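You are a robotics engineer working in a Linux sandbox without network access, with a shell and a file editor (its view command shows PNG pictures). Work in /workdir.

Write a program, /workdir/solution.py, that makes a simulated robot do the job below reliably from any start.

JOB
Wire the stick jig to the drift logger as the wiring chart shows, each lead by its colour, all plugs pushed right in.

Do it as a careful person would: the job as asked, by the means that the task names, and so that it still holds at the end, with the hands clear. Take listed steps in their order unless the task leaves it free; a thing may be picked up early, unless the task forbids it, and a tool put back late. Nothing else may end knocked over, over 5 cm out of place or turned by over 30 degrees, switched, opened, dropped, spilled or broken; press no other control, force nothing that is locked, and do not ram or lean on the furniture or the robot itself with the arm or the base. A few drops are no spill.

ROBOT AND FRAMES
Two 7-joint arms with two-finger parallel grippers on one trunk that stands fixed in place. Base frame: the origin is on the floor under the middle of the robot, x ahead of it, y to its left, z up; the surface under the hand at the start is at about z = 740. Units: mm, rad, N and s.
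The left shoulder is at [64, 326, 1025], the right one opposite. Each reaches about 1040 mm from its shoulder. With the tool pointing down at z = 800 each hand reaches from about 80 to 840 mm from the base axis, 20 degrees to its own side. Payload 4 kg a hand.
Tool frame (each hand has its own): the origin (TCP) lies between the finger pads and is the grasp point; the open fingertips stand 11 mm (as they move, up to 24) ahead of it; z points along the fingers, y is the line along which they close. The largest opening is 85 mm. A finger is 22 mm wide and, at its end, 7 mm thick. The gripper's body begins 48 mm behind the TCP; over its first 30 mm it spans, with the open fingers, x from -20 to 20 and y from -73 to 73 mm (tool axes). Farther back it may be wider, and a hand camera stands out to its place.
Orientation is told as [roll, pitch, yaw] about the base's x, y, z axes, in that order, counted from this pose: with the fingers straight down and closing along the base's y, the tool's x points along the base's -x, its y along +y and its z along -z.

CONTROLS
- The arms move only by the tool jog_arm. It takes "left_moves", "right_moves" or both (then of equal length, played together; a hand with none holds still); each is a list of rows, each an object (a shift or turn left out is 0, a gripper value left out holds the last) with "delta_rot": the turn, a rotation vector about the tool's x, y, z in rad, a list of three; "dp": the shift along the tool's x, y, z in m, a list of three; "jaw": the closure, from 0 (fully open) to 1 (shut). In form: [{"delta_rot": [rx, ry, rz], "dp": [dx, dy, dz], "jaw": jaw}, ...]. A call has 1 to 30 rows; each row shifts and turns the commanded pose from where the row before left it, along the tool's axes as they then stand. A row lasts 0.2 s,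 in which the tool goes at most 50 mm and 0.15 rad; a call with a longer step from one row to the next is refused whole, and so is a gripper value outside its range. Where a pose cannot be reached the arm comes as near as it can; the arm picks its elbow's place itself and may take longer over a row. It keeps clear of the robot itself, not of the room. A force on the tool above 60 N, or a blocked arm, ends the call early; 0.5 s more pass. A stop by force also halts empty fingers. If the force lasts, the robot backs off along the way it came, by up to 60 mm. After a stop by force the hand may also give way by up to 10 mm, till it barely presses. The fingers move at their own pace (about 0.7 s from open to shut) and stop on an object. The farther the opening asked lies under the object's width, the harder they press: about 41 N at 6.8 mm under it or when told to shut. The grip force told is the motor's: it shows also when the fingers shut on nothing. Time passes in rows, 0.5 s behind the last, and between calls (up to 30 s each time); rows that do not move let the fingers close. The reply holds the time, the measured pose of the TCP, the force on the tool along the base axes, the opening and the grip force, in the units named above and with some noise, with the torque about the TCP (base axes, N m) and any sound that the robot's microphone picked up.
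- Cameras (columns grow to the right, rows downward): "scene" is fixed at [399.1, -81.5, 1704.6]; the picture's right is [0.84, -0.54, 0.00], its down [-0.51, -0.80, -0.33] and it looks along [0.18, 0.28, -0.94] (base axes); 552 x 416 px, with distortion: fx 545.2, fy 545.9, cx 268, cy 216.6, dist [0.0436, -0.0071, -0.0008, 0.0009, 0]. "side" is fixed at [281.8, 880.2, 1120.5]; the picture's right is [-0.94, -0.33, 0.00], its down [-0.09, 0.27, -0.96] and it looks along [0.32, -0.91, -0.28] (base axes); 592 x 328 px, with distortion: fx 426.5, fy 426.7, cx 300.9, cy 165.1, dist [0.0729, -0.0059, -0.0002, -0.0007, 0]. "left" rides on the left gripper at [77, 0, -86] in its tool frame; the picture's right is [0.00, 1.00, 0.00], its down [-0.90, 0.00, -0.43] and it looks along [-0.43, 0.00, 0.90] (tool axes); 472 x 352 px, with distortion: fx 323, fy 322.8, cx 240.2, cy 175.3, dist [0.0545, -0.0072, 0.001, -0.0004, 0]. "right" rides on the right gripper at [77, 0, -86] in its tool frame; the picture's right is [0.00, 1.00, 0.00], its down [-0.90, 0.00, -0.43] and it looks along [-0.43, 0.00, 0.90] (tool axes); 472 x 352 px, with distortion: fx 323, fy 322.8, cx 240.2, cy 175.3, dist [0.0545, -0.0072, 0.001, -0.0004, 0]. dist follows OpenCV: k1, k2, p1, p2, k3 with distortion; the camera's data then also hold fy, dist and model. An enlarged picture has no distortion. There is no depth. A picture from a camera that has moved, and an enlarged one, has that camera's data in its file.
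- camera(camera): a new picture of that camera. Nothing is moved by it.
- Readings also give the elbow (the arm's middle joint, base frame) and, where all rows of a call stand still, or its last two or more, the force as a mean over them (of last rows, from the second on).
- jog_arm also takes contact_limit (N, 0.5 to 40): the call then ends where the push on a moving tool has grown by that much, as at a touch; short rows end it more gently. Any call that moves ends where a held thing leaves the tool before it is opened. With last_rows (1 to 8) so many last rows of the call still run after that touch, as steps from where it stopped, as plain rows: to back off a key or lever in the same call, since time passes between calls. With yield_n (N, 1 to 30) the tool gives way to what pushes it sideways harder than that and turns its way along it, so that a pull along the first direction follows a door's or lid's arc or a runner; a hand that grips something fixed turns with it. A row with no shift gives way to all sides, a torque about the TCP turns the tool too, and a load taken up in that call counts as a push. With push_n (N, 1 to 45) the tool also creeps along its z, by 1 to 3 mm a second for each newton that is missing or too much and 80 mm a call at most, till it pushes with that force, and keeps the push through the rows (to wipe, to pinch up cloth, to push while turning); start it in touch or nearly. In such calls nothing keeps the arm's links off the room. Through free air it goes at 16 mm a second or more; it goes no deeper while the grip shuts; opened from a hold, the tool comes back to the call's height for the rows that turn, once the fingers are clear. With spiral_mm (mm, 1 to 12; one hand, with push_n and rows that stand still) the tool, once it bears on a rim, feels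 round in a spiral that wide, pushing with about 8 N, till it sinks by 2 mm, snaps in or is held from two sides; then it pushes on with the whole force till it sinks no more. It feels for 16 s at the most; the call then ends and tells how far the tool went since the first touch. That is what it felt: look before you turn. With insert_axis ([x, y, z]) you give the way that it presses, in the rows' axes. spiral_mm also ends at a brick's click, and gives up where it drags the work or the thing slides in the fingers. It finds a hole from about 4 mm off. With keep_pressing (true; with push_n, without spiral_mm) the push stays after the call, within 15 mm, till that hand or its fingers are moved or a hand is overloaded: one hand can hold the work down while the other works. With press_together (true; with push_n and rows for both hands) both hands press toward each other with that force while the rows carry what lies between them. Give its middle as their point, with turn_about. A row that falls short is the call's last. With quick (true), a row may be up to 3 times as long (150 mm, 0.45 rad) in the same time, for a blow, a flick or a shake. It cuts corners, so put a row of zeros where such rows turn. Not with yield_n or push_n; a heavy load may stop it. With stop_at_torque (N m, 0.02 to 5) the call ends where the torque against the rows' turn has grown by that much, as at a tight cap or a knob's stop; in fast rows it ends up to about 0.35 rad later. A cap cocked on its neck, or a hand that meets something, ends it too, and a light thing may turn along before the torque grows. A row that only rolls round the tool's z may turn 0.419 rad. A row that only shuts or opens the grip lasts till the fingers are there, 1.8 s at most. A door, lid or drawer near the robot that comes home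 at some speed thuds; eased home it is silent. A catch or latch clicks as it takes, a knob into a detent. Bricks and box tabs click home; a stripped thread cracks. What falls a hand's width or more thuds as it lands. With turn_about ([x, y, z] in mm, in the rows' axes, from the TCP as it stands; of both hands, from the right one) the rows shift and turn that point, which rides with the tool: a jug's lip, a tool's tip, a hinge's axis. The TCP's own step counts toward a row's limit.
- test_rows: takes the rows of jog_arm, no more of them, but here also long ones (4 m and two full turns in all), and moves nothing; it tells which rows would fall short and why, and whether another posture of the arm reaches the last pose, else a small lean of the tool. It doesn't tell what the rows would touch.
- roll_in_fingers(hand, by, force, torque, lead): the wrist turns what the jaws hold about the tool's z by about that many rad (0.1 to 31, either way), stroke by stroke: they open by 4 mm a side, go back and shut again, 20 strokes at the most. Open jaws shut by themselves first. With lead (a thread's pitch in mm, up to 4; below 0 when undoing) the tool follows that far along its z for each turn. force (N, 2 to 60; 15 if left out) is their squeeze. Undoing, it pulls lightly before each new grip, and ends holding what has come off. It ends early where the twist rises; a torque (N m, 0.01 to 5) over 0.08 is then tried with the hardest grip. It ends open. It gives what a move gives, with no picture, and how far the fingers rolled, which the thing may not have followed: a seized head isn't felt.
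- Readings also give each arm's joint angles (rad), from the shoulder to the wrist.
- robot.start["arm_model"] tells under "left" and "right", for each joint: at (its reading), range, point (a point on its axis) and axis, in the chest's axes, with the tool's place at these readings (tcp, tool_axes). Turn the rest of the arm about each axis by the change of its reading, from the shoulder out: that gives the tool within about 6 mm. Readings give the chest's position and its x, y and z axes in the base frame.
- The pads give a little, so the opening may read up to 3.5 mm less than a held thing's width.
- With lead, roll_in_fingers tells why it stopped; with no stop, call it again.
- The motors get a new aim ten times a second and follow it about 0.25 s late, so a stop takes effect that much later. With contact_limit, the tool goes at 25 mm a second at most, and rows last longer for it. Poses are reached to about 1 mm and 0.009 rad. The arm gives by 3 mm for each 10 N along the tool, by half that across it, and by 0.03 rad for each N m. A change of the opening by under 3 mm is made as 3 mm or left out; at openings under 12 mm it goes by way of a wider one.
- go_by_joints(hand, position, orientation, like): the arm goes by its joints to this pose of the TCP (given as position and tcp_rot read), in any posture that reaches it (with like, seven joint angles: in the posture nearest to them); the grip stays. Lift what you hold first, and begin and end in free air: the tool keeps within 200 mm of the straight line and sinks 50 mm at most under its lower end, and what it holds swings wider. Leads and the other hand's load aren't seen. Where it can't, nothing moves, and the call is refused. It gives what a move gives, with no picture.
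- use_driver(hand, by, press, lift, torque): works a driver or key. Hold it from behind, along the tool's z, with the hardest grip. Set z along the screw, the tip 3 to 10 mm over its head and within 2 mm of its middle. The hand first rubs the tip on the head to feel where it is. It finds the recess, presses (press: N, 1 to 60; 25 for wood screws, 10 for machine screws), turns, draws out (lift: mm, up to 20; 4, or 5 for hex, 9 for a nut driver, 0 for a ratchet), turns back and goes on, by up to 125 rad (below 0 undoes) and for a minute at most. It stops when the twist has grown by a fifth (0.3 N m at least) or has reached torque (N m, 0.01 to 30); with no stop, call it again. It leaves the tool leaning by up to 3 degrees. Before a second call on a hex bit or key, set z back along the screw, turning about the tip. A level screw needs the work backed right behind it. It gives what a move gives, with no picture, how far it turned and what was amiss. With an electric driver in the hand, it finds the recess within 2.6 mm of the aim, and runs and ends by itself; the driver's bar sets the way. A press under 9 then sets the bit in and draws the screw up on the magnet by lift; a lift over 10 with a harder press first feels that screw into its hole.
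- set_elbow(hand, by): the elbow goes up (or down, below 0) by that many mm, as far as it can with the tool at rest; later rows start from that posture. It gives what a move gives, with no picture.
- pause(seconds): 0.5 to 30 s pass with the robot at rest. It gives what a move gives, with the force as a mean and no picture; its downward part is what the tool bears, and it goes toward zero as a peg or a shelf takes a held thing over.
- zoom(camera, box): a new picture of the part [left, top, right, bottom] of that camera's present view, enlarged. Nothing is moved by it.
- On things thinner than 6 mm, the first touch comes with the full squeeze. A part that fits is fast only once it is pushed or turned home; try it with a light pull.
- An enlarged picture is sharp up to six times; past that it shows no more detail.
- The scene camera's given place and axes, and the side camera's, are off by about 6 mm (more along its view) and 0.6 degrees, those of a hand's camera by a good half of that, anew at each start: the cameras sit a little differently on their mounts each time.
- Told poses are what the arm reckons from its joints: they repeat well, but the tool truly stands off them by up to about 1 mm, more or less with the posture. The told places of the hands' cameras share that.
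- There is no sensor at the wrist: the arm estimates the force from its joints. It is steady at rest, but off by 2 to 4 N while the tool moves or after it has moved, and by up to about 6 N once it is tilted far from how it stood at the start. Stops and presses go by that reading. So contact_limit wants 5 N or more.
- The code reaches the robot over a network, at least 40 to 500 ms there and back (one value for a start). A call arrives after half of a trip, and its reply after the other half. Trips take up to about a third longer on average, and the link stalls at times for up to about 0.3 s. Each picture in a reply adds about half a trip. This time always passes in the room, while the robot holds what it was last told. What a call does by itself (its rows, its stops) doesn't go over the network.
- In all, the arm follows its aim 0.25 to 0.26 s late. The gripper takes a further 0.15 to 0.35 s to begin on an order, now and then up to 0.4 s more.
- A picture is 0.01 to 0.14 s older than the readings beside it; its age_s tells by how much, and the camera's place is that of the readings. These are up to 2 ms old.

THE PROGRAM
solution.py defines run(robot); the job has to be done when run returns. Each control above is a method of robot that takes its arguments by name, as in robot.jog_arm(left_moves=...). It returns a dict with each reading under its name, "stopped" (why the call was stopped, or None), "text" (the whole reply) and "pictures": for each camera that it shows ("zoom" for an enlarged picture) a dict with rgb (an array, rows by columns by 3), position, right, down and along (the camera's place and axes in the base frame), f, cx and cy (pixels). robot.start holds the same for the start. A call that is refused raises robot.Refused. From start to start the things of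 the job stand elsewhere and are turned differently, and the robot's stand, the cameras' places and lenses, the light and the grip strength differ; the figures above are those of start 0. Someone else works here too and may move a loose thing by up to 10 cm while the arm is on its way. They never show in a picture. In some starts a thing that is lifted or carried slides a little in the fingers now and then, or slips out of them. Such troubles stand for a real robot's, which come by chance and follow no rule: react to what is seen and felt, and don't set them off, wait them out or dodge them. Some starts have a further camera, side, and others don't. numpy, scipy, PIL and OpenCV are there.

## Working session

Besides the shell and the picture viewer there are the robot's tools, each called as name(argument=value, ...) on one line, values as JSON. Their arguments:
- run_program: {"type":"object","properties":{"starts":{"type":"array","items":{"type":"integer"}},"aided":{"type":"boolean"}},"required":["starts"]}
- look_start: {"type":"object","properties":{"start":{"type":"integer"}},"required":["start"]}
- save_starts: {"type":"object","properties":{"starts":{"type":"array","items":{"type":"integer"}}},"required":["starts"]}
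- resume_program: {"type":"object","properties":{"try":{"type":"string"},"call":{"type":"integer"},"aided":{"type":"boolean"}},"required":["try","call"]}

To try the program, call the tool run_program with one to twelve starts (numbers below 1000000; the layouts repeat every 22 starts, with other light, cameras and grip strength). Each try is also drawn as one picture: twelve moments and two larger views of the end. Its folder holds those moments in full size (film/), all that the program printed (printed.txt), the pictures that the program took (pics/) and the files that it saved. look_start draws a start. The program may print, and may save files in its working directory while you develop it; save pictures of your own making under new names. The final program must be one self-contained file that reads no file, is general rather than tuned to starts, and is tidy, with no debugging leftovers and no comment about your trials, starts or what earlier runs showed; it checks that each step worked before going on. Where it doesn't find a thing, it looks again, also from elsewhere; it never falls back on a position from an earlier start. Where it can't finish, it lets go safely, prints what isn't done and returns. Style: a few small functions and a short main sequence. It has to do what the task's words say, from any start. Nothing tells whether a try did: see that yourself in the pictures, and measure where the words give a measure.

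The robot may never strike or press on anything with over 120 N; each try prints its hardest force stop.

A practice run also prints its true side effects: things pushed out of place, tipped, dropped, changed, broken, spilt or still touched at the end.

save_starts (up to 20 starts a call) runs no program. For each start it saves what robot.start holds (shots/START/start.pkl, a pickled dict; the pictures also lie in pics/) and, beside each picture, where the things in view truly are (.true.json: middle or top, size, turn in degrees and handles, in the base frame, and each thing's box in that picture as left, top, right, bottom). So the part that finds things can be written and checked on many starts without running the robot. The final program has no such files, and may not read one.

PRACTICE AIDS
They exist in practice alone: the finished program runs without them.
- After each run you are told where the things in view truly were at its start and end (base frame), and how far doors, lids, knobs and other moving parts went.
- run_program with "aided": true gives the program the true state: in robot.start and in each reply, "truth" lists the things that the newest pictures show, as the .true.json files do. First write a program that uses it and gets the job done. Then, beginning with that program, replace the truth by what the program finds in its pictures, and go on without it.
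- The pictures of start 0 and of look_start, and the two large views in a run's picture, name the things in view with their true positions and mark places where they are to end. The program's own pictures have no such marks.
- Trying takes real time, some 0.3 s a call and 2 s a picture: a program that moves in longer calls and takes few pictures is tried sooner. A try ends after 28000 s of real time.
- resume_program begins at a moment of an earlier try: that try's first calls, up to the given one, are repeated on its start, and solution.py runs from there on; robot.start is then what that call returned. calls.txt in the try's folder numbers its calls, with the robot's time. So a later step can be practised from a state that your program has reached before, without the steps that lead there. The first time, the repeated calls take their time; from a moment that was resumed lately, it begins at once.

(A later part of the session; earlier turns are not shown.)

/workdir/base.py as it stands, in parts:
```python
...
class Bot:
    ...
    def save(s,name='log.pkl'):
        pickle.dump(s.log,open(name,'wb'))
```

View /workdir/runs/035_start413/film.png

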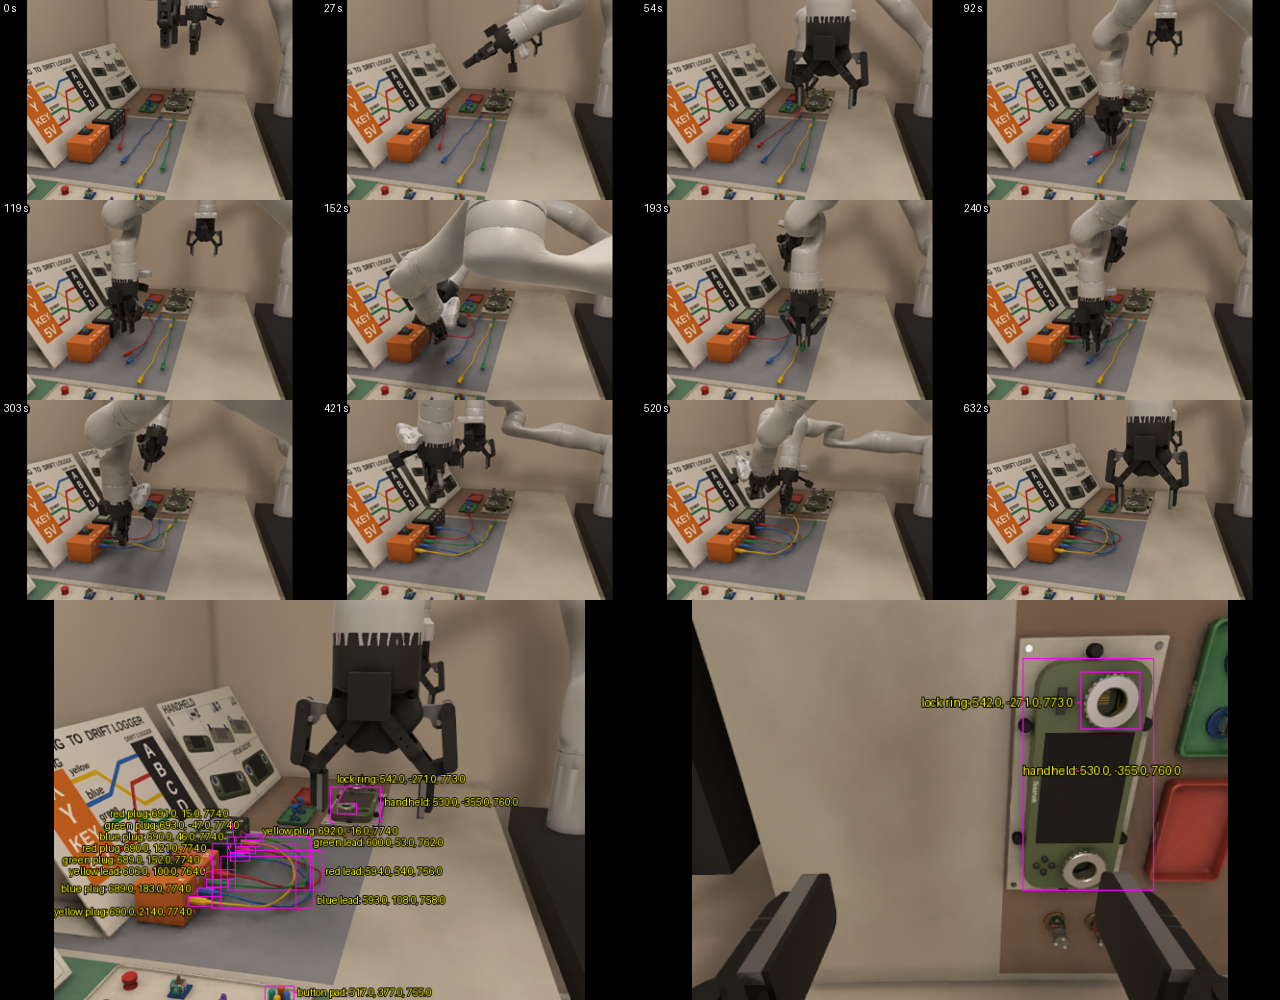

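```bash
cd /workdir && cmp solution.py main_034.py && echo same && wc -l solution.py && ls runs | tail -25 && echo ---- && cat runs/034_start409/printed.txt && echo ---- && cat runs/034_start408/printed.txt && ls runs/034_start409 && wc -l runs/034_start4*/calls.txt
```

```text
same
906 solution.py
033_start257
033_start259
033_start262
034_start400
034_start401
034_start402
034_start403
034_start404
034_start405
034_start406
034_start407
034_start408
034_start409
034_start410
035_start411
035_start412
035_start413
035_start414
035_start415
035_start416
035_start417
035_start418
035_start419
035_start420
035_start421
----
All four leads are wired as the chart shows.
----
All four leads are wired as the chart shows.
calls.txt
film
film.png
pics
printed.txt
solution.py
  355 runs/034_start400/calls.txt
  347 runs/034_start401/calls.txt
  379 runs/034_start402/calls.txt
  343 runs/034_start403/calls.txt
  318 runs/034_start404/calls.txt
  357 runs/034_start405/calls.txt
  364 runs/034_start406/calls.txt
  331 runs/034_start407/calls.txt
  371 runs/034_start408/calls.txt
  372 runs/034_start409/calls.txt
  350 runs/034_start410/calls.txt
 3887 total
```

```bash
cd /workdir && cat solution.py | head -c 29000
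```

```text
"""Wires the stick jig to the drift logger as the wiring chart shows.

For each plug one hand takes it and pushes it in while the other holds the loose box down.
Units are mm, rad and N. A pose is a 4 x 4 matrix in the base frame. The frame of a plug lies in the
middle of its body's front, that of a box amid its row of sockets; x points the way a plug goes in.
"""
import itertools
from collections import Counter, namedtuple
from contextlib import suppress

import cv2
import numpy as np
from scipy.ndimage import map_coordinates
from scipy.spatial.transform import Rotation

TABLE, MAT_WIDTH = 740.0, 480.0
PLUG_RADIUS, PIN, CABLE_RADIUS, SLACK_SPAN = 6.0, 12.0, 2.0, 290.0
BOX_DEPTH, BOX_WIDTH, BOX_HEIGHT = 76.0, 144.0, 66.0
SOCKET_HEIGHT, SOCKET_PITCH = 33.8, 31.0
BOX_TOP = BOX_HEIGHT - SOCKET_HEIGHT
BOXES, LEADS = ("jig", "logger"), ("red", "yellow", "green", "blue")
HUES = {"red": (3, 10, 0.40), "yellow": (48, 15, 0.40), "green": (120, 30, 0.22),
        "blue": (217, 22, 0.36), "orange": (22, 9, 0.48)}       # hue, its tolerance, least saturation
CLEAR, LIKELY = 0.84, 0.58                                       # quality of a plug's sighting
FINGERTIP = 24.0                                                 # ahead of the TCP, jaws nearly shut
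APPROACH = 75.0                                                  # the straight way down to a grasp
ENTERED = 3.5                                                    # least depth of a pin that has found its hole
SEATED = 4.0                                                     # largest gap that a plug at home may seem to leave
HOLD_FORCE, PUSH_FORCE = 33.0, 23.0
GIVE = 0.35                                                      # of the arm, in mm/N
WRIST, REACH = 310.0, 725.0                                      # the wrist behind the TCP, and from the shoulder
EASY_POSTURE = [-0.3, 0.3, -0.4, 1.8, 0.1, 1.15, 1.3]            # leaves every joint room
UP = np.array([0.0, 0.0, 1.0])

Grasp = namedtuple("Grasp", "tool opening width")


class Setback(Exception):
    """A step did not work out."""


# ---------------------------------------------------------------- geometry

def frame(x=0.0, y=0.0, z=0.0, roll=0.0, pitch=0.0, yaw=0.0):
    pose = np.eye(4)
    pose[:3, :3] = Rotation.from_euler("xyz", [roll, pitch, yaw]).as_matrix()
    pose[:3, 3] = x, y, z
    return pose


DOWN = frame(pitch=np.pi)
FIRM_GRIP = frame(-21, pitch=np.radians(-3)) @ frame(z=FINGERTIP - 4.5) @ DOWN      # the tool in the plug's frame


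def place(pose, points):
    return np.asarray(points, float) @ pose[:3, :3].T + pose[:3, 3]


def local(pose, points):
    return (np.asarray(points, float) - pose[:3, 3]) @ pose[:3, :3]


def heading(pose):
    return np.arctan2(pose[1, 0], pose[0, 0])


def apart(first, second):
    """Distance and angle between two poses."""
    step = np.linalg.inv(first) @ second
    return np.linalg.norm(step[:3, 3]), Rotation.from_matrix(step[:3, :3]).magnitude()


def lattice(*axes):
    return np.stack(np.meshgrid(*axes, indexing="ij"), -1).reshape(-1, len(axes)).astype(float)


def level(spot, height):
    """The pose of a level thing at a spot (x, y, heading)."""
    return frame(spot[0], spot[1], height, yaw=spot[2])


def spread(points, spots, height):
    """The points of a level thing as they lie at each of many spots."""
    x, y, turn = spots.T[:, :, None]
    u, v, w = points.reshape(-1, 3).T
    cos, sin = np.cos(turn), np.sin(turn)
    moved = np.stack(np.broadcast_arrays(x + cos * u - sin * v, y + sin * u + cos * v, height + w), -1)
    return moved.reshape(len(spots), *points.shape)


# ---------------------------------------------------------------- seeing

class View:
    """A picture and the camera that took it; shift corrects the camera's place, in its own axes."""

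    def __init__(self, picture, shift):
        self.axes = np.array([picture[key] for key in ("right", "down", "along")], float)
        self.eye = np.array(picture["position"], float) + np.array(shift) @ self.axes
        self.lens = picture["f"], picture.get("fy", picture["f"]), picture["cx"], picture["cy"]
        self.dist = picture.get("dist", (0.0,) * 5)
        self.rgb = cv2.GaussianBlur(np.asarray(picture["rgb"], np.float32) / 255, (0, 0), 0.7)
        self.hue, self.saturation, self.value = cv2.split(cv2.cvtColor(self.rgb, cv2.COLOR_RGB2HSV))

    def colour(self, name):
        """How surely each pixel has that colour, from 0 to 1."""
        hue, tolerance, least = HUES[name]
        off = abs((self.hue - hue + 180) % 360 - 180)
        return (np.clip((tolerance - off) / 4 + 0.5, 0, 1) * np.clip((self.saturation - least) / 0.2 + 0.5, 0, 1)
                * (self.value > 0.1))

    def lead(self, name):
        """The same for a lead, without the fringe that blur gives it on a dull ground."""
        chroma = self.colour(name) * self.saturation * self.value
        return self.colour(name) * np.clip(chroma / (0.3 * cv2.dilate(chroma, np.ones((9, 9))) + 1e-4) - 0.5, 0, 1)

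    def leads(self, without=None):
        return np.max([self.lead(colour) for colour in LEADS if colour != without], 0)

    def pixels(self, points):
        x, y, depth = np.moveaxis((points - self.eye) @ self.axes.T, -1, 0)
        x, y = x / np.maximum(depth, 1), y / np.maximum(depth, 1)
        r2 = np.minimum(x * x + y * y, 2)
        k1, k2, p1, p2 = self.dist[:4]
        swell = 1 + k1 * r2 + k2 * r2 * r2 + 2 * (p1 * y + p2 * x)
        fx, fy, cx, cy = self.lens
        return np.array([cy + fy * (y * swell + p1 * r2), cx + fx * (x * swell + p2 * r2)])

    def sample(self, image, points):
        """The image's values where the points show, NaN outside the picture."""
        return map_coordinates(image, self.pixels(points), order=1, cval=np.nan)

    def thick(self, image, points):
        """Whether the image marks something wider than a cable at the points."""
        steps = 3.5 * np.array([[1, 0, 0], [-1, 0, 0], [0, 1, 0], [0, -1, 0], [0, 0, 0]])
        return np.min([self.sample(image, points + step) for step in steps], 0) > 0.4

    def contrast(self, image, pairs):
        """Mean step of the image from the outer to the inner point of the pairs (..., n, 2, 3)."""
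        values = self.sample(image, pairs)
        return np.nan_to_num(np.clip(values[..., 0] - values[..., 1], -1, 1)).mean(-1)


def edge(start, end, outward, count):
    """Pairs of points that straddle a straight edge."""
    return np.linspace(start, end, count)[:, None] + np.outer([-1, 1], outward)


def ranked(score, guesses, margin):
    """The guesses and their scores, the best first; score(guesses, margin) rates many guesses at once."""
    scores = np.concatenate([score(part, margin) for part in np.array_split(guesses, len(guesses) // 4000 + 1)])
    order = np.argsort(-scores)
    return guesses[order], scores[order]


def climb(score, guess, steps, margins):
    """Refines a guess on ever finer grids."""
    moves = lattice(*[np.arange(-2, 3) if step else [0] for step in steps]) * steps
    for margin, scale in itertools.product(margins, (0.6, 0.2)):
        guesses = guess + moves * margin * scale
        scores = score(guesses, margin)
        guess = np.average(guesses, 0, np.exp((scores - scores.max()) / 0.01))
    return guess, scores.max()


def camera_shift(view, tool, opening):
    """How far the hand's camera sits from its told place, by the outline of the open pads, or None."""
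    def score(shifts, margin):
        pad = np.concatenate([edge((9.5, 1.5, 10), (9.5, 6, 10), np.array([0.7, 0, 0.7]) * margin, 5),
                              edge((6, 0, 11), (-6, 0, 11), (0, -margin, 0), 8),
                              edge((-11, 0, 5), (-11, 0, -18), np.array([-0.7, -0.7, 0]) * margin, 12),
                              edge((11, 8, 6), (11, 8, 1), np.array([0.7, 0.7, 0]) * margin, 3)]) + (0, opening / 2, 0)
        pairs = place(tool, np.concatenate([pad, pad * (1, -1, 1)]))
        return -view.contrast(shade, pairs - (shifts @ view.axes)[:, None, None])

    shade = view.rgb.mean(2) ** 2
    shade = np.minimum(shade / np.median(shade), 1)
    guess = ranked(score, lattice(*[np.arange(-12, 12.1, 1.5)] * 3), 2.0)[0][0]
    shift, quality = climb(score, guess, (1, 1, 1), (2.0, 1.0, 0.5))
    return shift if quality > 0.35 else None


def plug_outline(eye, margin):
    """Edge pairs of a plug's body, boot and the start of its cable, as seen from eye (plug frame)."""
    girth = PLUG_RADIUS * np.hypot(1, eye[1] / eye[2])
    front = PLUG_RADIUS * (-0.5 if eye[0] > 0 else 0.5)
    tail = [[(x, max(radius - margin, 0), 0), (x, radius * girth / PLUG_RADIUS + margin, 0)]
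            for x, radius in ((-30, 3.6), (-34, 2.9), (-39, 2.0), (-44, 2.0))]
    half = np.concatenate([edge((-3, girth, 0), (-23, girth, 0), (0, margin, 0), 6),
                           edge((0, 1, front), (0, 3, front), (margin, 0, 0), 3), tail])
    return np.concatenate([half, half * (1, -1, 1)])


def fit_plug(view, image, guess, height, margins=(3.0, 1.5, 0.8)):
    """The pose near the guess at which a level plug matches the image best, and its outline there."""
    def score(spots, margin):
        return view.contrast(image, spread(plug_outline(eye, margin), spots, height))

    eye = local(level(guess, height), view.eye)
    plug = level(climb(score, guess, (1, 1, 0.05), margins)[0], height)
    return plug, place(plug, plug_outline(eye, 1.6))


def find_plugs(view, colour):
    """What looks like a plug of that colour on the table, as (quality, pose). Other leads may hide a part of it."""
    def score(spots, margin):
        return view.contrast(image, spread(plug_outline(UP, margin), spots, height))

    image, others, height = view.lead(colour), view.leads(colour), TABLE + PLUG_RADIUS
    points = lattice(np.arange(200, 820, 3), view.eye[1] + np.arange(-420, 420, 3), [height])
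    points = points[view.thick(image, points)] * (1, 1, 0)
    spots = [points + (13 * np.cos(turn), 13 * np.sin(turn), turn) for turn in np.radians(np.arange(0, 360, 15))]
    spots, scores = ranked(score, np.concatenate(spots), 3.5)
    spots, plugs = spots[scores > max(0.4, scores.max(initial=0) - 0.4)], []
    while len(spots):
        plug, pairs = fit_plug(view, image, spots[0], height)
        hidden = np.nan_to_num(view.sample(others, pairs[:, 0])).mean()
        plugs.append((view.contrast(image, pairs) + 0.6 * min(hidden, 0.25), plug))
        spots = spots[np.linalg.norm(spots[:, :2] - spots[0, :2], axis=1) > 18]
    return plugs


def trace_cable(view, colour, plug):
    """Poses along the cable behind a plug, as far as it shows."""
    image, strip = view.colour(colour), lattice(np.arange(-18, 0), [-1, 0, 1], [0])
    pose, poses = plug @ frame(-40, 0, CABLE_RADIUS - PLUG_RADIUS), []
    for _ in range(14):
        ways = [pose @ frame(yaw=turn) for turn in np.radians(np.arange(-72, 73, 3))]
        fits = [np.nan_to_num(view.sample(image, place(way, strip))).mean() for way in ways]
        if max(fits) < 0.4:
            break
        pose = ways[np.argmax(fits)] @ frame(-12)
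        poses.append(pose)
    return poses


def find_socket(view, socket):
    """The socket's pose by the light ring round its hole, or None."""
    def score(spots, _):
        return view.contrast(image, spread(pairs, spots, socket[2, 3]))

    turns = np.radians(np.arange(0, 360, 20))
    circle = np.c_[0 * turns, np.cos(turns), np.sin(turns)]
    pairs = np.concatenate([np.stack([2.75 * circle, radius * circle], 1) for radius in (1.7, 3.8)])
    image, near = np.log(view.rgb[..., 2] + 0.04), np.arange(-7, 7, 0.4)
    spots = place(socket, lattice(near, near, [0])) * (1, 1, 0) + heading(socket) * UP
    spot, quality = climb(score, ranked(score, spots, 0)[0][0], (1, 1, 0), (0.4,))
    return level(spot, socket[2, 3]) if quality > 0.15 else None


def rectangle(near, far, half, heights, margin):
    """Edge pairs of a level rectangle; heights are those of its near, far, left and right side."""
    return np.concatenate([
        edge((near, -0.85 * half, heights[0]), (near, 0.85 * half, heights[0]), (-margin, 0, 0), 8),
        edge((far, -0.85 * half, heights[1]), (far, 0.85 * half, heights[1]), (margin, 0, 0), 8),
        edge((near + 5, half, heights[2]), (far - 5, half, heights[2]), (0, margin, 0), 5),
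        edge((near + 5, -half, heights[3]), (far - 5, -half, heights[3]), (0, -margin, 0), 5)])


def jig_outline(eye, margin):
    """The orange box's silhouette as seen from eye (box frame), and the dark plate on its top."""
    seen = eye[0] < 0, eye[0] > BOX_DEPTH, eye[1] > BOX_WIDTH / 2, eye[1] < -BOX_WIDTH / 2
    body = rectangle(2, BOX_DEPTH - 1, BOX_WIDTH / 2 - 0.8, np.where(seen, -SOCKET_HEIGHT, BOX_TOP), margin)
    return np.concatenate([body, rectangle(33, 68, 19.4, [BOX_TOP + 1] * 4, margin)[::2, ::-1]])


def logger_outline(_, margin):
    """The pale green display on the black box's top."""
    return rectangle(29.2, 66.2, 52.4, [BOX_TOP] * 4, margin)


def find_box(view, name):
    """Pose of the jig or the logger, or None."""
    def score(spots, margin):
        return view.contrast(image, spread(outline(eye, margin), spots, height))

    if name == "jig":
        image, outline = view.colour("orange"), jig_outline
        marks = image
    else:
        image, outline = np.log(view.rgb.mean(2) + 0.06), logger_outline
        red, green, blue = np.moveaxis(np.log(view.rgb + 0.01), -1, 0)
        marks = ((abs(2 * green - red - blue - 0.33) < 0.15) & (view.value > 0.22)).astype(np.float32)
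    height, eye = TABLE + SOCKET_HEIGHT, np.array([1.0, 0.0, 1.0])
    spots = lattice(np.arange(540, 780, 6), view.eye[1] + np.arange(-420, 420, 6), np.radians(np.arange(-42, 43, 7)))
    patches = spread(lattice([42, 56], [-44, -30, 30, 44], [BOX_TOP]), spots, height)
    spots = spots[(view.sample(marks, patches) > 0.5).sum(1) >= 6]
    if not len(spots):
        return None
    spot = ranked(score, spots, 5.0)[0][0]
    eye = local(level(spot, height), view.eye)
    spot, quality = climb(score, spot, (1, 1, 0.015), (8.0, 4.0, 2.5))
    return level(climb(score, spot, (1, 1, 0.015), (1.2,))[0], height) if quality > 0.5 else None


def colours_at_panel(view, panels):
    """The colours of the chart's lines where they meet a panel, from its top row down, or None."""
    lines = {colour: view.colour(colour) > 0.5 for colour in LEADS}
    count, labels, stats, _ = cv2.connectedComponentsWithStats(panels.astype(np.uint8))
    for label in range(1, count):
        if stats[label, cv2.CC_STAT_AREA] > 2000:
            away = cv2.distanceTransform((labels != label).astype(np.uint8), cv2.DIST_L2, 3)
            rows = {colour: np.nonzero(line & (away > 3) & (away < 20))[0] for colour, line in lines.items()}
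            if all(len(found) > 25 and np.ptp(found) < 16 for found in rows.values()):
                return sorted(LEADS, key=lambda colour: np.median(rows[colour]) * -view.axes[1, 2])
    return None


def read_chart(view):
    """For each box the colours that belong in its sockets, from left to right, or None."""
    chart = {"jig": colours_at_panel(view, view.colour("orange") > 0.5),
             "logger": colours_at_panel(view, view.value < 0.5 * np.median(view.value))}
    return chart if all(chart.values()) else None


# ---------------------------------------------------------------- a hand

class Hand:
    def __init__(self, robot, name):
        self.robot, self.name, self.side = robot, name, 1 if name == "left" else -1
        self.outward, self.shoulder = self.side * np.pi / 2, np.array([64.0, 326.0 * self.side, 1025.0])
        self.reply, self.camera_shift, self.idle_force, self.heard = robot.start, np.zeros(3), np.zeros(3), ""

    def reading(self, key):
        return np.array(self.reply[f"{self.name}_{key}"], float)

    @property
    def pose(self):
        return frame(*self.reading("position"), *self.reading("tcp_rot")) @ DOWN

    def look(self):
        return View(self.robot.camera(camera=self.name)["pictures"][self.name], self.camera_shift)

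    def look_between_fingers(self):
        return View(self.robot.zoom(camera=self.name, box=[133, 180, 347, 340])["pictures"]["zoom"], self.camera_shift)

    def look_from(self, goal, width=85):
        """A view with open fingers, from as near that pose as the arm comes."""
        self.travel(goal, 40.0, width)
        return self.look()

    def overreach(self, tool):
        """By how much a grasp, or the way down to it, lies beyond the arm's reach."""
        wrist = place(tool, [(0, 0, -WRIST), (0, 0, -WRIST - APPROACH)])
        return max(0, np.linalg.norm(wrist - self.shoulder, axis=1).max() - REACH)

    def jog(self, rows, **options):
        """Plays the rows; tells why they were stopped, if they were."""
        for first in range(0, len(rows), 30):
            self.reply = self.robot.jog_arm(**{f"{self.name}_moves": rows[first:first + 30]}, **options)
            self.heard += str(self.reply.get("heard", ""))
            if self.reply["stopped"]:
                return self.reply["stopped"]
        return None

    def open_to(self, width):
        self.jog([{"jaw": max(0.0, 1 - width / 85)}])
        return self.reading("opening")

    def head_for(self, goal, step=40.0, width=None, **options):
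        """Plays the rows that lead straight to a pose."""
        start = self.pose
        turn = Rotation.from_matrix(start[:3, :3].T @ goal[:3, :3]).as_rotvec()
        shift = local(start, goal[:3, 3])
        count = int(max(np.linalg.norm(shift) / step, np.linalg.norm(turn) / 0.13)) + 1
        jaw = {} if width is None else {"jaw": 1 - width / 85}
        rows = [{"dp": (Rotation.from_rotvec(-turn * row / count).apply(shift) / count / 1000).tolist(),
                 "delta_rot": (turn / count).tolist(), **jaw} for row in range(count)]
        return self.jog(rows, **options)

    def travel(self, goal, step, width):
        """The same through what should be free air."""
        stopped = self.head_for(goal, step, width)
        if stopped:
            raise Setback(f"the {self.name} hand was stopped: {stopped}")

    def go(self, goal, step=40.0, width=None, within=6.0):
        """Travels to a pose and checks that it was reached."""
        for _ in range(3):
            self.travel(goal, step, width)
            distance, angle = apart(self.pose, goal)
            if distance < within and angle < 0.02 + within / 200:
                return
        if distance > within + 2 or angle > 0.06:
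            raise Setback(f"the {self.name} hand cannot reach {goal[:3, 3].round()}")

    def nudge(self, shift, step=4.0, **options):
        """Shifts the aim along the base axes, also while the hand bears on something."""
        count = int(np.linalg.norm(shift) / step) + 1
        return self.jog([{"dp": (shift @ self.pose[:3, :3] / count / 1000).tolist()}] * count, **options)

    def tare(self):
        self.idle_force, self.heard = self.reading("force"), ""

    def bear(self, force, until=None):
        """Shifts the aim, by 22 mm at most, till the hand pushes with that force or that sound is heard."""
        moved = np.zeros(3)
        for _ in range(10):
            missing = force + self.reading("force") - self.idle_force
            moved += GIVE * missing
            done = np.linalg.norm(missing) < 3 or (until and until in self.heard)
            if done or np.linalg.norm(moved) > 22 or self.nudge(GIVE * missing):
                return

    def rise(self, height):
        if self.pose[2, 3] < TABLE + height - 3:
            self.head_for(frame(z=TABLE + height - self.pose[2, 3]) @ self.pose, 25)

    def let_go(self):
        self.open_to(max(22, self.reading("opening")))
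        self.rise(170)

    def park(self):
        """Goes aside and, where it can, into the easy posture."""
        position = [420, 50 + 340 * self.side, TABLE + 260]
        aside = frame(*position, yaw=self.outward) @ DOWN
        if apart(self.pose, aside)[0] < 5:
            return
        self.rise(170)
        self.head_for(aside)
        with suppress(self.robot.Refused):
            self.reply = self.robot.go_by_joints(hand=self.name, position=position, like=EASY_POSTURE,
                                                 orientation=[0, 0, self.outward])


# ---------------------------------------------------------------- finding things on the bench

class Bench:
    """What is known of the chart and the boxes, and which sockets (box, number) have their plug."""

    def __init__(self):
        self.chart, self.boxes, self.filled, self.slides = {}, {}, set(), Counter()

    def update(self, view, name, doubt=0.0):
        """Looks for a box in a view and tells whether it was seen. A shift smaller than doubt is not believed."""
        seen = find_box(view, name)
        if seen is not None:
            distance, angle = apart(seen, self.boxes.get(name, np.eye(4)))
            if max(distance, angle * BOX_WIDTH / 2) > doubt:
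                self.boxes[name] = seen
        return seen is not None

    @property
    def middle(self):
        return np.mean([box[1, 3] for box in self.boxes.values()])

    def socket(self, name, number):
        return self.boxes[name] @ frame(y=(1.5 - number) * SOCKET_PITCH)

    def unfilled(self):
        return [f"{name} socket {number + 1}" for name in BOXES for number in range(4)
                if (name, number) not in self.filled]

    def overstretch(self, colour, plug):
        """By how much a loose plug lies too far for its cable to be slack, once the other end is in the jig."""
        slot = "jig", self.chart["jig"].index(colour)
        span = np.linalg.norm(place(self.socket(*slot), (-37, 0, 0)) - place(plug, (-37, 0, 0)))
        return max(0, span - SLACK_SPAN) if slot in self.filled else 0

    def clearance(self, points):
        """Least distance of the points from the boxes and the plugs in them."""
        size = np.array([BOX_DEPTH, BOX_WIDTH, BOX_HEIGHT])
        solids = [(box @ frame(BOX_DEPTH / 2, z=BOX_TOP - BOX_HEIGHT / 2), size / 2) for box in self.boxes.values()]
        solids += [(self.socket(*slot) @ frame(-22), (22, PLUG_RADIUS, PLUG_RADIUS)) for slot in self.filled]
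        return min(np.linalg.norm(np.maximum(abs(local(pose, points)) - half, 0), axis=-1).min()
                   for pose, half in solids)

    def is_plugged(self, view, plug):
        """Whether a plug seen in the view is one that sits in a socket."""
        middle = view.pixels(place(plug, (-13, 0, 0)))
        return any(np.linalg.norm(view.pixels(place(self.socket(*slot), (-15, 0, 0))) - middle) < 18
                   for slot in self.filled)


def calibrate(hand):
    """Measures how the hand's camera sits, with the bare table behind the fingers."""
    hand.park()
    for ahead in (365, 320):
        hand.go(frame(ahead, 35 + 265 * hand.side, TABLE + 70, yaw=hand.outward) @ DOWN, width=85)
        shift = camera_shift(hand.look(), hand.pose, hand.reading("opening"))
        if shift is not None:
            hand.camera_shift = shift
            break
    hand.park()


def study_chart(hand):
    for across in (80, 180, -20):
        chart = read_chart(hand.look_from(frame(560, across, TABLE + 280, pitch=-1.0) @ DOWN))
        if chart:
            return chart
    raise Setback("the wiring chart was not found")


def locate_boxes(hand, bench):
    missing = set(BOXES)
    for ahead, across in itertools.product((540, 460), (70, 180, -40)):
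        view = hand.look_from(frame(ahead, across, TABLE + 280, pitch=-0.3) @ DOWN)
        missing = {name for name in missing if not bench.update(view, name)}
        if not missing:
            return
    raise Setback(f"the {missing.pop()} was not found")


def overview(hand, ahead, across):
    return hand.look_from(frame(ahead, across, TABLE + 240, pitch=0.1, yaw=hand.outward) @ DOWN)


def loose_plugs(view, bench, colour):
    """Sightings (quality, pose) of the lead's loose plugs, the best first."""
    seen = [(quality, plug) for quality, plug in find_plugs(view, colour)
            if quality > LIKELY and not bench.is_plugged(view, plug) and bench.overstretch(colour, plug) < 80]
    return sorted(seen, key=lambda sighting: -sighting[0])


def search_plug(hand, other, bench, colour, name):
    """The plug of a lead that is to go into that box, seen from high up. The other hand makes room if need be."""
    middle, seen = bench.middle, []
    for ahead, outward in ((580, 150), (580, 280), (580, 20), (440, 150), (440, 280), (440, 20), (580, -110)):
        view = overview(hand, ahead, middle + hand.side * outward)
        bench.update(view, name, doubt=6)
        seen += [(quality, plug) for quality, plug in loose_plugs(view, bench, colour)
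                 if name == "logger" or plug[1, 3] > middle - 60]
        clear = [plug for quality, plug in seen if quality > CLEAR]
        plug = max(clear, key=lambda pose: pose[1, 3] * hand.side, default=None)
        if plug is None or (plug[1, 3] - middle) * hand.side < 20:
            other.park()
        if plug is not None:
            return plug
    if not seen:
        raise Setback(f"the {colour} plug was not found")
    return max(seen, key=lambda sighting: sighting[0])[1]


def inspect_plug(hand, bench, colour, plug):
    """Brings the camera close over the plug; gives its pose and that view."""
    for slant in (0, 0, -1.0, 0.8):
        turn = (hand.side * heading(plug) + np.pi / 2) % (2 * np.pi) - np.pi / 2
        over = frame(*place(plug, (-18, 0, 125)), yaw=np.clip(turn + slant, 0, 3.4) * hand.side) @ DOWN
        view = hand.look_from(over, 40)
        seen = loose_plugs(view, bench, colour)
        near = [pose for _, pose in seen if apart(pose, plug)[0] < 30]
        if near:
            return near[0], view
        plug = next((pose for quality, pose in seen if quality > CLEAR), plug)
    raise Setback(f"the {colour} plug is no longer where it was seen")


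def plug_gaps(hand, bench, name):
    """Seen from above, how far the plug in each socket stands off the box; None where the right one is lacking."""
    for _ in range(2):
        box, gaps = bench.boxes[name], []
        view = hand.look_from(box @ frame(-12, -5 * hand.side, 140, yaw=hand.outward) @ DOWN)
        if not bench.update(view, name):
            locate_boxes(hand, bench)
        if apart(box, bench.boxes[name])[0] < 20:
            break
    for number, colour in enumerate(bench.chart[name]):
        socket, image = bench.socket(name, number), view.lead(colour)
        guess = np.array([*socket[:2, 3], heading(socket)])
        plug, pairs = fit_plug(view, image, guess, socket[2, 3], (5.0, 3.0, 1.5, 0.8))
        x, y, _ = local(socket, plug[:3, 3])
        gaps.append(-x if view.contrast(image, pairs) > 0.42 and abs(y) < 5 and -x < PIN - 2 else None)
    return gaps


# ---------------------------------------------------------------- taking a plug

def finger_outline(opening):
    """Points on the outside of the fingers and their links, in the tool's frame."""
    back = np.arange(-FINGERTIP, 100, 4)
    knots = (-24, -17, -13, 13, 18, 64, 82, 100)
    wide = np.interp(back, knots, (13, 13, 20, 22, 38, 63, 52, 38)) + (opening - 12) / 2
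    deep = np.interp(back, knots, (11, 11, 11, 11, 14, 18, 20, 20))
    return np.concatenate([np.c_[x * deep, y * wide, -back] for x in (-1, 0, 1) for y in (-1, 1)])


def beside(pose, along, inner, outer):
    """Points on the table to both sides of a lying plug or cable."""
    across = np.arange(inner, outer + 0.1)
    points = place(pose, lattice(np.arange(*along, 1.5), np.r_[across, -across], [0]))
    return points * (1, 1, 0) + (TABLE + CABLE_RADIUS) * UP


def wrist_turns_to(hand, pose):
    return not -1.9 < hand.side * heading(pose) < -0.15


def has_room(hand, bench, tool, opening):
    return not hand.overreach(tool) and bench.clearance(place(tool, finger_outline(opening))) > 3


def firm_grasp(hand, view, bench, plug):
    """The grasp by which a plug can be pushed in, if there is room for it."""
    leads, tool = view.leads(), plug @ FIRM_GRIP
    for opening in (24, 19):
        free = not (view.sample(leads, beside(plug, (-35, 1), 9.5, opening / 2 + 8)) > 0.5).any()
        if free and wrist_turns_to(hand, plug) and has_room(hand, bench, tool, opening):
            return Grasp(tool, opening, 2 * PLUG_RADIUS)
    return None


def makeshift_grasps(hand, view, bench, colour, plug):
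    """Grasps that will do to move a plug out of a tight place, the better ones first."""
    leads, others, rated = view.leads(), view.leads(colour), []
    bodies = [(plug @ frame(along), PLUG_RADIUS) for along in (-13, -20, -6)]
    cables = [(pose, CABLE_RADIUS) for pose in trace_cable(view, colour, plug)[1:]]
    styles = [(body, lean, 0.0) for lean in np.radians([0, 8, -8, 14, -14, 20, -20]) for body in bodies]
    styles += [(cable, 0.0, 0.0) for cable in cables] + [(body, 0.0, 4.0) for body in bodies]
    for (pose, radius), lean, lift in styles:
        pose, opening = pose if wrist_turns_to
```

```bash
cd /workdir && tail -c +29001 solution.py
```

```text
(hand, pose) else pose @ frame(yaw=np.pi), 2 * radius + 9
        reach = (radius - 0.4 - lift - (radius + 7) * abs(np.sin(lean))) / np.cos(lean)
        tool = pose @ frame(roll=lean) @ frame(z=FINGERTIP - reach) @ DOWN
        ground = beside(pose, (-12, 12.1), radius + 3.5, opening / 2 + 8)
        taken = view.thick(others, ground) if lift else view.sample(leads, ground) > 0.5
        if has_room(hand, bench, tool, opening):
            rated.append((taken.sum(), Grasp(tool, opening, 2 * radius)))
    return [grasp for _, grasp in sorted(rated, key=lambda entry: entry[0])]


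def close_on(hand, grasp):
    """Comes down along the fingers and shuts them; checks by the opening what they hold."""
    hand.go(grasp.tool @ frame(z=-APPROACH), width=grasp.opening)
    hand.go(grasp.tool @ frame(z=-30), 15, within=2)
    hand.tare()
    hand.head_for(grasp.tool, 4, contact_limit=8)
    if apart(hand.pose, grasp.tool)[0] > 3:
        raise Setback("something is in the way of the fingers")
    if not -3.5 < hand.open_to(0) - grasp.width < 1.5:
        raise Setback(f"the fingers shut to {hand.reading('opening')} mm")


def lift_out(hand, box):
    """Lifts what the hand has taken. A cable that may lie pinched under the box's corner is drawn out
    slantwise, high enough to pass over the things beside the mat."""
    x, y, _ = local(box @ frame(y=hand.side * BOX_WIDTH / 2), hand.pose[:3, 3]) * (1, hand.side, 1)
    if y > 0 and -x < min(50, 0.55 * y):
        reach = np.hypot(x, y) + 30
        shift = box[:3, :3] @ (-0.6 * reach - x, hand.side * (0.8 * reach - y), 10)
        hand.go(hand.pose @ frame(z=-np.clip(0.4 * y, 16, 55)), 10)
        hand.go(frame(*shift) @ hand.pose, 12)
    else:
        hand.go(hand.pose @ frame(z=-16), 10)


def lay_down(hand, tool, opening):
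    """Carries what the hand holds to that place, or till it snags, at its present height; lowers it and lets go."""
    hand.head_for(frame(z=max(16, hand.pose[2, 3] - tool[2, 3])) @ tool, 12, contact_limit=7)
    hand.head_for(frame(z=tool[2, 3] + 2 - hand.pose[2, 3]) @ hand.pose, 4, contact_limit=8)
    hand.open_to(opening)
    hand.head_for(hand.pose @ frame(z=-70), 20)


def free_spot(hand, view, bench, colour, plug):
    """A pose on the mat, near the plug's and with room round it, rather toward the lead's middle than away from it."""
    def cost(spot):
        x, y, _ = spot[:3, 3] - plug[:3, 3]
        crowd = np.nan_to_num(view.sample(others, beside(spot, (-45, 10), 0, 25)), nan=0.1).mean()
        tight = max(0, 12 - bench.clearance(place(spot @ FIRM_GRIP, finger_outline(24))))
        tight += max(0, 20 - bench.clearance((spot[:3, 3] + plug[:3, 3]) / 2 + 28 * UP))
        astray = max(0, *(local(box, spot[:3, 3])[0] + 50 for box in bench.boxes.values()))
        astray += max(0, abs(spot[1, 3] - bench.middle) - MAT_WIDTH / 2)
        way = np.hypot(x, y) + max(0, y * hand.side)
        far = bench.overstretch(colour, spot) + hand.overreach(frame(10) @ spot @ FIRM_GRIP)
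        return 2500 * crowd + 20 * tight + 3 * astray + 8 * far + way

    others = view.leads(colour)
    turn = hand.outward + np.clip((heading(plug) - hand.outward + np.pi) % (2 * np.pi) - np.pi, -0.4, 0.4)
    shifts = lattice(np.arange(-150, 61, 4), hand.side * np.arange(-80, 41, 10), [0])
    return min((frame(*(plug[:3, 3] + shift), yaw=turn) for shift in shifts), key=cost)


def slide_back(hand, bench, name, number):
    """Slides the box back from a plug that lies too close before it. Behind the box there is room for that twice."""
    if bench.slides[name] == 2:
        raise Setback("there is no room for the fingers")
    box, across = bench.boxes[name], hand.side * max(15, hand.side * (1.5 - number) * SOCKET_PITCH)
    tool = box @ frame(-15, across, -15, pitch=-0.2) @ frame(z=FINGERTIP) @ DOWN
    hand.go(tool @ frame(z=-80), width=0)
    hand.go(tool @ frame(z=-25), 15, within=2)
    if hand.head_for(tool, 4, contact_limit=8):
        raise Setback("something is in the way of the fingers")
    bench.slides[name] += 1
    hand.nudge(21 * box[:3, 0], 2, contact_limit=20)
    hand.go(tool @ frame(z=-80), 15)


def move_clear(hand, view, bench, name, colour, plug, attempt):
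    """Moves a plug to where it can be taken firmly, or makes room to do so."""
    grasps = makeshift_grasps(hand, view, bench, colour, plug)
    if not grasps:
        slide_back(hand, bench, name, bench.chart[name].index(colour))
        return
    grasp, spot = grasps[attempt % len(grasps)], free_spot(hand, view, bench, colour, plug)
    close_on(hand, grasp)
    lift_out(hand, bench.boxes[name])
    lay_down(hand, spot @ np.linalg.inv(plug) @ grasp.tool, grasp.opening)


def fetch_forward(hand, bench, name):
    """Brings plugs that lie beside a box to its front: pulled from the other end, their cable would drag it along."""
    box = bench.boxes[name]
    for attempt in range(4):
        view = overview(hand, 590, box[1, 3] + 140 * hand.side)
        astray = [(colour, plug) for colour in LEADS for quality, plug in loose_plugs(view, bench, colour)
                  if quality > CLEAR and local(box, plug[:3, 3])[0] > 0]
        if not astray:
            break
        colour, plug = astray[0]
        try:
            plug, view = inspect_plug(hand, bench, colour, plug)
            move_clear(hand, view, bench, name, colour, plug, attempt)
        except Setback:
            hand.let_go()
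    hand.park()


# ---------------------------------------------------------------- holding a box down

def pressing_pose(hand, box, across, lean=0.73):
    """The shut fingers' edge on the front of the box's top, the hand leaning well out of the other's way."""
    slant = frame(yaw=np.radians(-55) * hand.side) @ frame(pitch=-lean) @ frame(yaw=-hand.outward)
    return box @ frame(20, across, BOX_TOP) @ slant @ DOWN @ frame(0, 7 * hand.side, -FINGERTIP)


def pressing_way(hand):
    """Down and a little toward the shoulder: the arm gives that way, so the box is pressed and not shoved."""
    toward = (hand.shoulder - hand.pose[:3, 3]) * (1, 1, 0)
    way = 0.33 * toward / np.linalg.norm(toward) - UP
    return way / np.linalg.norm(way)


def stand_by(hand, bench, name):
    goal = frame(-100, 0, 140) @ pressing_pose(hand, bench.boxes[name], 280 * hand.side, 0.35)
    if apart(hand.pose, goal)[0] > 30:
        hand.go(goal, width=0, within=20)


def hold_down(hand, bench, name, number):
    """Presses on the box about in line with the socket."""
    stand_by(hand, bench, name)
    hand.go(frame(15, 0, 100) @ pressing_pose(hand, bench.boxes[name], 60 * hand.side))
    if not bench.update(hand.look(), name, doubt=5):
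        raise Setback(f"the {name} is no longer where it was seen")
    pose = pressing_pose(hand, bench.socket(name, number), hand.side * SOCKET_PITCH / 2)
    hand.go(frame(z=60) @ pose)
    hand.go(frame(z=4) @ pose, 15)
    way = pressing_way(hand) @ pose[:3, :3]
    stopped = hand.jog([{}] * 6, push_n=HOLD_FORCE, keep_pressing=True, insert_axis=way.tolist())
    if stopped or abs(hand.pose[2, 3] - pose[2, 3]) > 6:
        raise Setback(f"the {name} could not be held down")


def let_box_go(hand, bench, name):
    if hand.pose[2, 3] < TABLE + BOX_HEIGHT + 30:
        hand.nudge(-60 * pressing_way(hand), 8)
    hand.rise(BOX_HEIGHT + 90)
    stand_by(hand, bench, name)


# ---------------------------------------------------------------- plugging in

def leaning(hand, socket, depth, lean=0.73):
    """The tool's pose with the held plug's front that deep in the socket, leaning away from the other hand."""
    return socket @ frame(depth, roll=-lean * hand.side) @ FIRM_GRIP


def pin_depth(hand, socket):
    return PIN + local(socket, (hand.pose @ np.linalg.inv(FIRM_GRIP))[:3, 3])[0]


def enter(hand, socket):
    """Lines the pin up with the socket and leads it in; gives the socket's pose, bettered by a close look."""
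    hand.go(leaning(hand, socket, -PIN - 8), 10, within=1.5)
    ring = find_socket(hand.look_between_fingers(), socket)
    if hand.reading("opening") < 9:
        raise Setback("the plug slid in the fingers")
    if ring is not None:
        socket = frame(*(ring - socket)[:3, 3] / 2) @ socket
    hand.go(leaning(hand, socket, -PIN - 5), 4, within=1.2)
    hand.tare()
    hand.nudge(13.5 * socket[:3, 0], 1.5, contact_limit=9)
    for width in (4, 7):
        if pin_depth(hand, socket) < ENTERED:
            hand.jog([{}] * 3, push_n=10, spiral_mm=width, insert_axis=(socket[:3, 0] @ hand.pose[:3, :3]).tolist())
    if pin_depth(hand, socket) > PIN and "snap" not in hand.heard:
        raise Setback("the plug slid in the fingers")
    return socket


def push_home(hand, socket):
    """Pushes the plug in and lets go of it; tells whether it snapped home. A plug that binds is gripped anew."""
    for extra in (0, 3, 8):
        if extra:
            hand.open_to(17)
            hand.nudge(3 * hand.pose[:3, 2] - 2 * socket[:3, 0])
            if hand.open_to(0) < PLUG_RADIUS:
                raise Setback("the plug fell from the fingers")
        hand.bear((PUSH_FORCE + extra) * socket[:3, 0], until="snap")
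        hand.bear(np.zeros(3))
        if "snap" in hand.heard:
            break
        if not extra and not ENTERED < pin_depth(hand, socket) < PIN + 3:
            raise Setback("the pin missed the socket")
    hand.open_to(22)
    hand.head_for(hand.pose @ frame(z=-70), 15)
    return "snap" in hand.heard


def plug_in(worker, holder, bench, name, number, plug, view, grasp):
    """Brings a loose plug into its socket and tells whether it snapped home. Failing that, it lays the plug down."""
    close_on(worker, grasp)
    try:
        lift_out(worker, bench.boxes[name])
        worker.go(frame(z=TABLE + 85 - worker.pose[2, 3]) @ worker.pose, 15)
        worker.go(frame(z=35) @ leaning(worker, bench.socket(name, number), -70, 0.3), 20)
        hold_down(holder, bench, name, number)
        worker.go(frame(z=10) @ leaning(worker, bench.socket(name, number), -35), 15)
        snapped = push_home(worker, enter(worker, bench.socket(name, number)))
    except Setback:
        if worker.pose[2, 3] < TABLE + 60:
            worker.nudge(-30 * bench.boxes[name][:3, 0])
        let_box_go(holder, bench, name)
        if worker.reading("opening") > PLUG_RADIUS:
            worker.rise(85)
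            spot = free_spot(worker, view, bench, bench.chart[name][number], plug)
            lay_down(worker, spot @ FIRM_GRIP, grasp.opening)
        raise
    let_box_go(holder, bench, name)
    return snapped


def push_again(worker, holder, bench, name, number, short):
    """Takes hold of a plug that sits short in its socket and pushes it right in."""
    try:
        worker.go(frame(-40, 0, 90) @ leaning(worker, bench.socket(name, number), -short, 0.3), width=20)
        hold_down(holder, bench, name, number)
        socket = bench.socket(name, number)
        close_on(worker, Grasp(leaning(worker, socket, -short) @ frame(z=3), 20, 2 * PLUG_RADIUS))
        return push_home(worker, socket)
    finally:
        let_box_go(holder, bench, name)


def connect(worker, holder, bench, name, number, short):
    """Works on one socket till its plug is right in; short is the gap of a plug that already sits in it."""
    colour, trouble = bench.chart[name][number], "it does not go home"
    for attempt in range(12):
        snapped = False
        try:
            if short is None:
                plug, view = inspect_plug(worker, bench, colour, search_plug(worker, holder, bench, colour, name))
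                grasp = firm_grasp(worker, view, bench, plug)
                if grasp is None:
                    move_clear(worker, view, bench, name, colour, plug, attempt)
                else:
                    snapped = plug_in(worker, holder, bench, name, number, plug, view, grasp)
            else:
                snapped = push_again(worker, holder, bench, name, number, short)
        except Setback as setback:
            trouble = setback
            worker.let_go()
            worker.park()
        short = plug_gaps(worker, bench, name)[number]
        if short is not None and short < (SEATED if snapped else SEATED / 2):
            bench.filled.add((name, number))
            return
    raise Setback(f"the {colour} plug is not right in the {name} ({trouble})")


def wire_box(worker, holder, bench, name):
    """Fills the sockets that lack their plug, from the holder's side on; tells whether there were none."""
    gaps = plug_gaps(worker, bench, name)
    lacking = [number for number in range(4)[::-worker.side] if gaps[number] is None or gaps[number] > SEATED]
    bench.filled |= {(name, number) for number in range(4)}
    bench.filled -= {(name, number) for number in lacking}
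    for number in lacking:
        connect(worker, holder, bench, name, number, gaps[number])
    holder.park()
    worker.park()
    return not lacking


def wire_both_boxes(left, right, bench):
    """Goes over both boxes till a fresh look shows nothing amiss at either."""
    for _ in range(4):
        if all([wire_box(left, right, bench, "jig"), wire_box(right, left, bench, "logger")]):
            return
    raise Setback("the plugs do not stay in their sockets")


def run(robot):
    left, right, bench = Hand(robot, "left"), Hand(robot, "right"), Bench()
    try:
        calibrate(right)
        calibrate(left)
        bench.chart = study_chart(left)
        locate_boxes(left, bench)
        left.park()
        fetch_forward(right, bench, "logger")
        wire_both_boxes(left, right, bench)
        print("All four leads are wired as the chart shows.")
    except (Setback, robot.Refused) as setback:
        print(f"Not done: {setback}. Still to be wired: {', '.join(bench.unfilled()) or 'unknown'}.")
        for hand in (left, right):
            hand.let_go()
            hand.park()
```

```bash
cd /workdir && cut -c1-150 runs/034_start409/calls.txt | head -30; echo ...; grep -n "spiral" runs/034_start409/calls.txt | cut -c1-200; echo; grep -n "spiral" runs/034_start408/calls.txt | cut -c1-200; ls runs/034_start409/pics | wc -l
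```

```text
1 3.2 s jog_arm
2 4.5 s go_by_joints
3 6.6 s jog_arm
4 6.9 s camera
5 8.6 s jog_arm
6 10.1 s jog_arm
7 11.1 s go_by_joints
8 14.4 s jog_arm
9 16.3 s go_by_joints
10 18.3 s jog_arm
11 18.5 s camera
12 20.4 s jog_arm
13 22.0 s jog_arm
14 22.9 s go_by_joints
15 26.6 s jog_arm
16 26.9 s camera
17 29.2 s jog_arm
18 29.5 s camera
19 33.2 s jog_arm
20 34.7 s go_by_joints
21 36.8 s jog_arm
22 37.0 s camera
23 39.5 s jog_arm
24 40.4 s go_by_joints
25 43.3 s jog_arm
26 43.5 s camera
27 45.3 s jog_arm
28 45.6 s camera
29 47.6 s jog_arm
30 47.9 s camera
...

116
```

```bash
cd /workdir && ls runs/034_start409/pics | grep png | tr '\n' ' '; echo; grep -n zoom runs/034_start409/calls.txt; echo; ls runs/034_start408/pics | grep png | tr '\n' ' '; echo;  grep -n "zoom\|go_by" runs/034_start408/calls.txt
python3 - <<'E'
from PIL import Image, ImageDraw
import glob,os
for r in ('034_start409','034_start408'):
    fs=sorted(glob.glob(f'runs/{r}/pics/*.png'))
    W,H=236,176
    cols=8; rows=(len(fs)+cols-1)//cols
    im=Image.new('RGB',(W*cols,H*rows))
    for i,f in enumerate(fs):
        t=Image.open(f).convert('RGB').resize((W,H)); ImageDraw.Draw(t).text((3,3),os.path.basename(f)[:-4],fill=(255,0,255))
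        im.paste(t,((i%cols)*W,(i//cols)*H))
    im.save(f'/tmp/sheet_{r}.png')
E
```

```text
000_left.png 000_right.png 000_scene.png 000_side.png 005_right.png 013_left.png 020_left.png 022_left.png 027_right.png 032_left.png 035_left.png 037_left.png 050_right.png 057_zoom.png 083_left.png 086_left.png 088_left.png 099_right.png 106_zoom.png 124_left.png 126_left.png 128_left.png 140_right.png 146_zoom.png 167_left.png 169_left.png 172_left.png 182_right.png 188_zoom.png 220_left.png 222_left.png 224_left.png 234_right.png 241_zoom.png 258_left.png 265_right.png 267_right.png 269_right.png 280_left.png 286_zoom.png 299_right.png 301_right.png 303_right.png 313_left.png 319_zoom.png 339_right.png 341_right.png 343_right.png 353_left.png 359_zoom.png 375_right.png 377_right.png 379_right.png 389_left.png 395_zoom.png 408_right.png 415_left.png 419_right.png 
46:46 75.0 s zoom
86:86 130.8 s zoom
120:120 182.6 s zoom
157:157 252.5 s zoom
203:203 356.8 s zoom
244:244 459.8 s zoom
275:275 509.4 s zoom
313:313 565.7 s zoom
347:347 620.8 s zoom

000_left.png 000_right.png 000_scene.png 000_side.png 005_right.png 013_left.png 019_left.png 022_left.png 024_left.png 029_right.png 032_right.png 047_right.png 052_left.png 054_left.png 056_left.png 069_right.png 076_zoom.png 105_left.png 107_left.png 109_left.png 120_right.png 127_zoom.png 142_left.png 144_left.png 149_left.png 151_left.png 153_left.png 156_left.png 168_left.png 170_left.png 172_left.png 175_left.png 177_left.png 179_left.png 190_right.png 197_zoom.png 213_left.png 215_left.png 217_left.png 227_right.png 234_zoom.png 249_left.png 255_right.png 257_right.png 260_right.png 271_left.png 277_zoom.png 297_right.png 300_right.png 302_right.png 311_left.png 318_zoom.png 335_right.png 337_right.png 339_right.png 349_left.png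 355_zoom.png 369_right.png 371_right.png 373_right.png 383_left.png 389_zoom.png 404_right.png 410_left.png 415_right.png 
2:2 4.8 s go_by_joints
7:7 10.8 s go_by_joints
9:9 15.2 s go_by_joints
14:14 21.0 s go_by_joints
22:22 34.4 s go_by_joints
40:40 60.1 s go_by_joints
62:62 92.4 s zoom
105:105 148.0 s zoom
122:122 175.4 s go_by_joints
167:167 238.1 s zoom
201:201 289.6 s zoom
216:216 314.4 s go_by_joints
218:218 318.3 s go_by_joints
240:240 351.2 s zoom
278:278 407.7 s zoom
313:313 464.6 s zoom
345:345 512.9 s zoom
361:361 539.6 s go_by_joints
363:363 547.5 s go_by_joints
367:367 555.0 s go_by_joints
371:371 562.8 s go_by_joints
```

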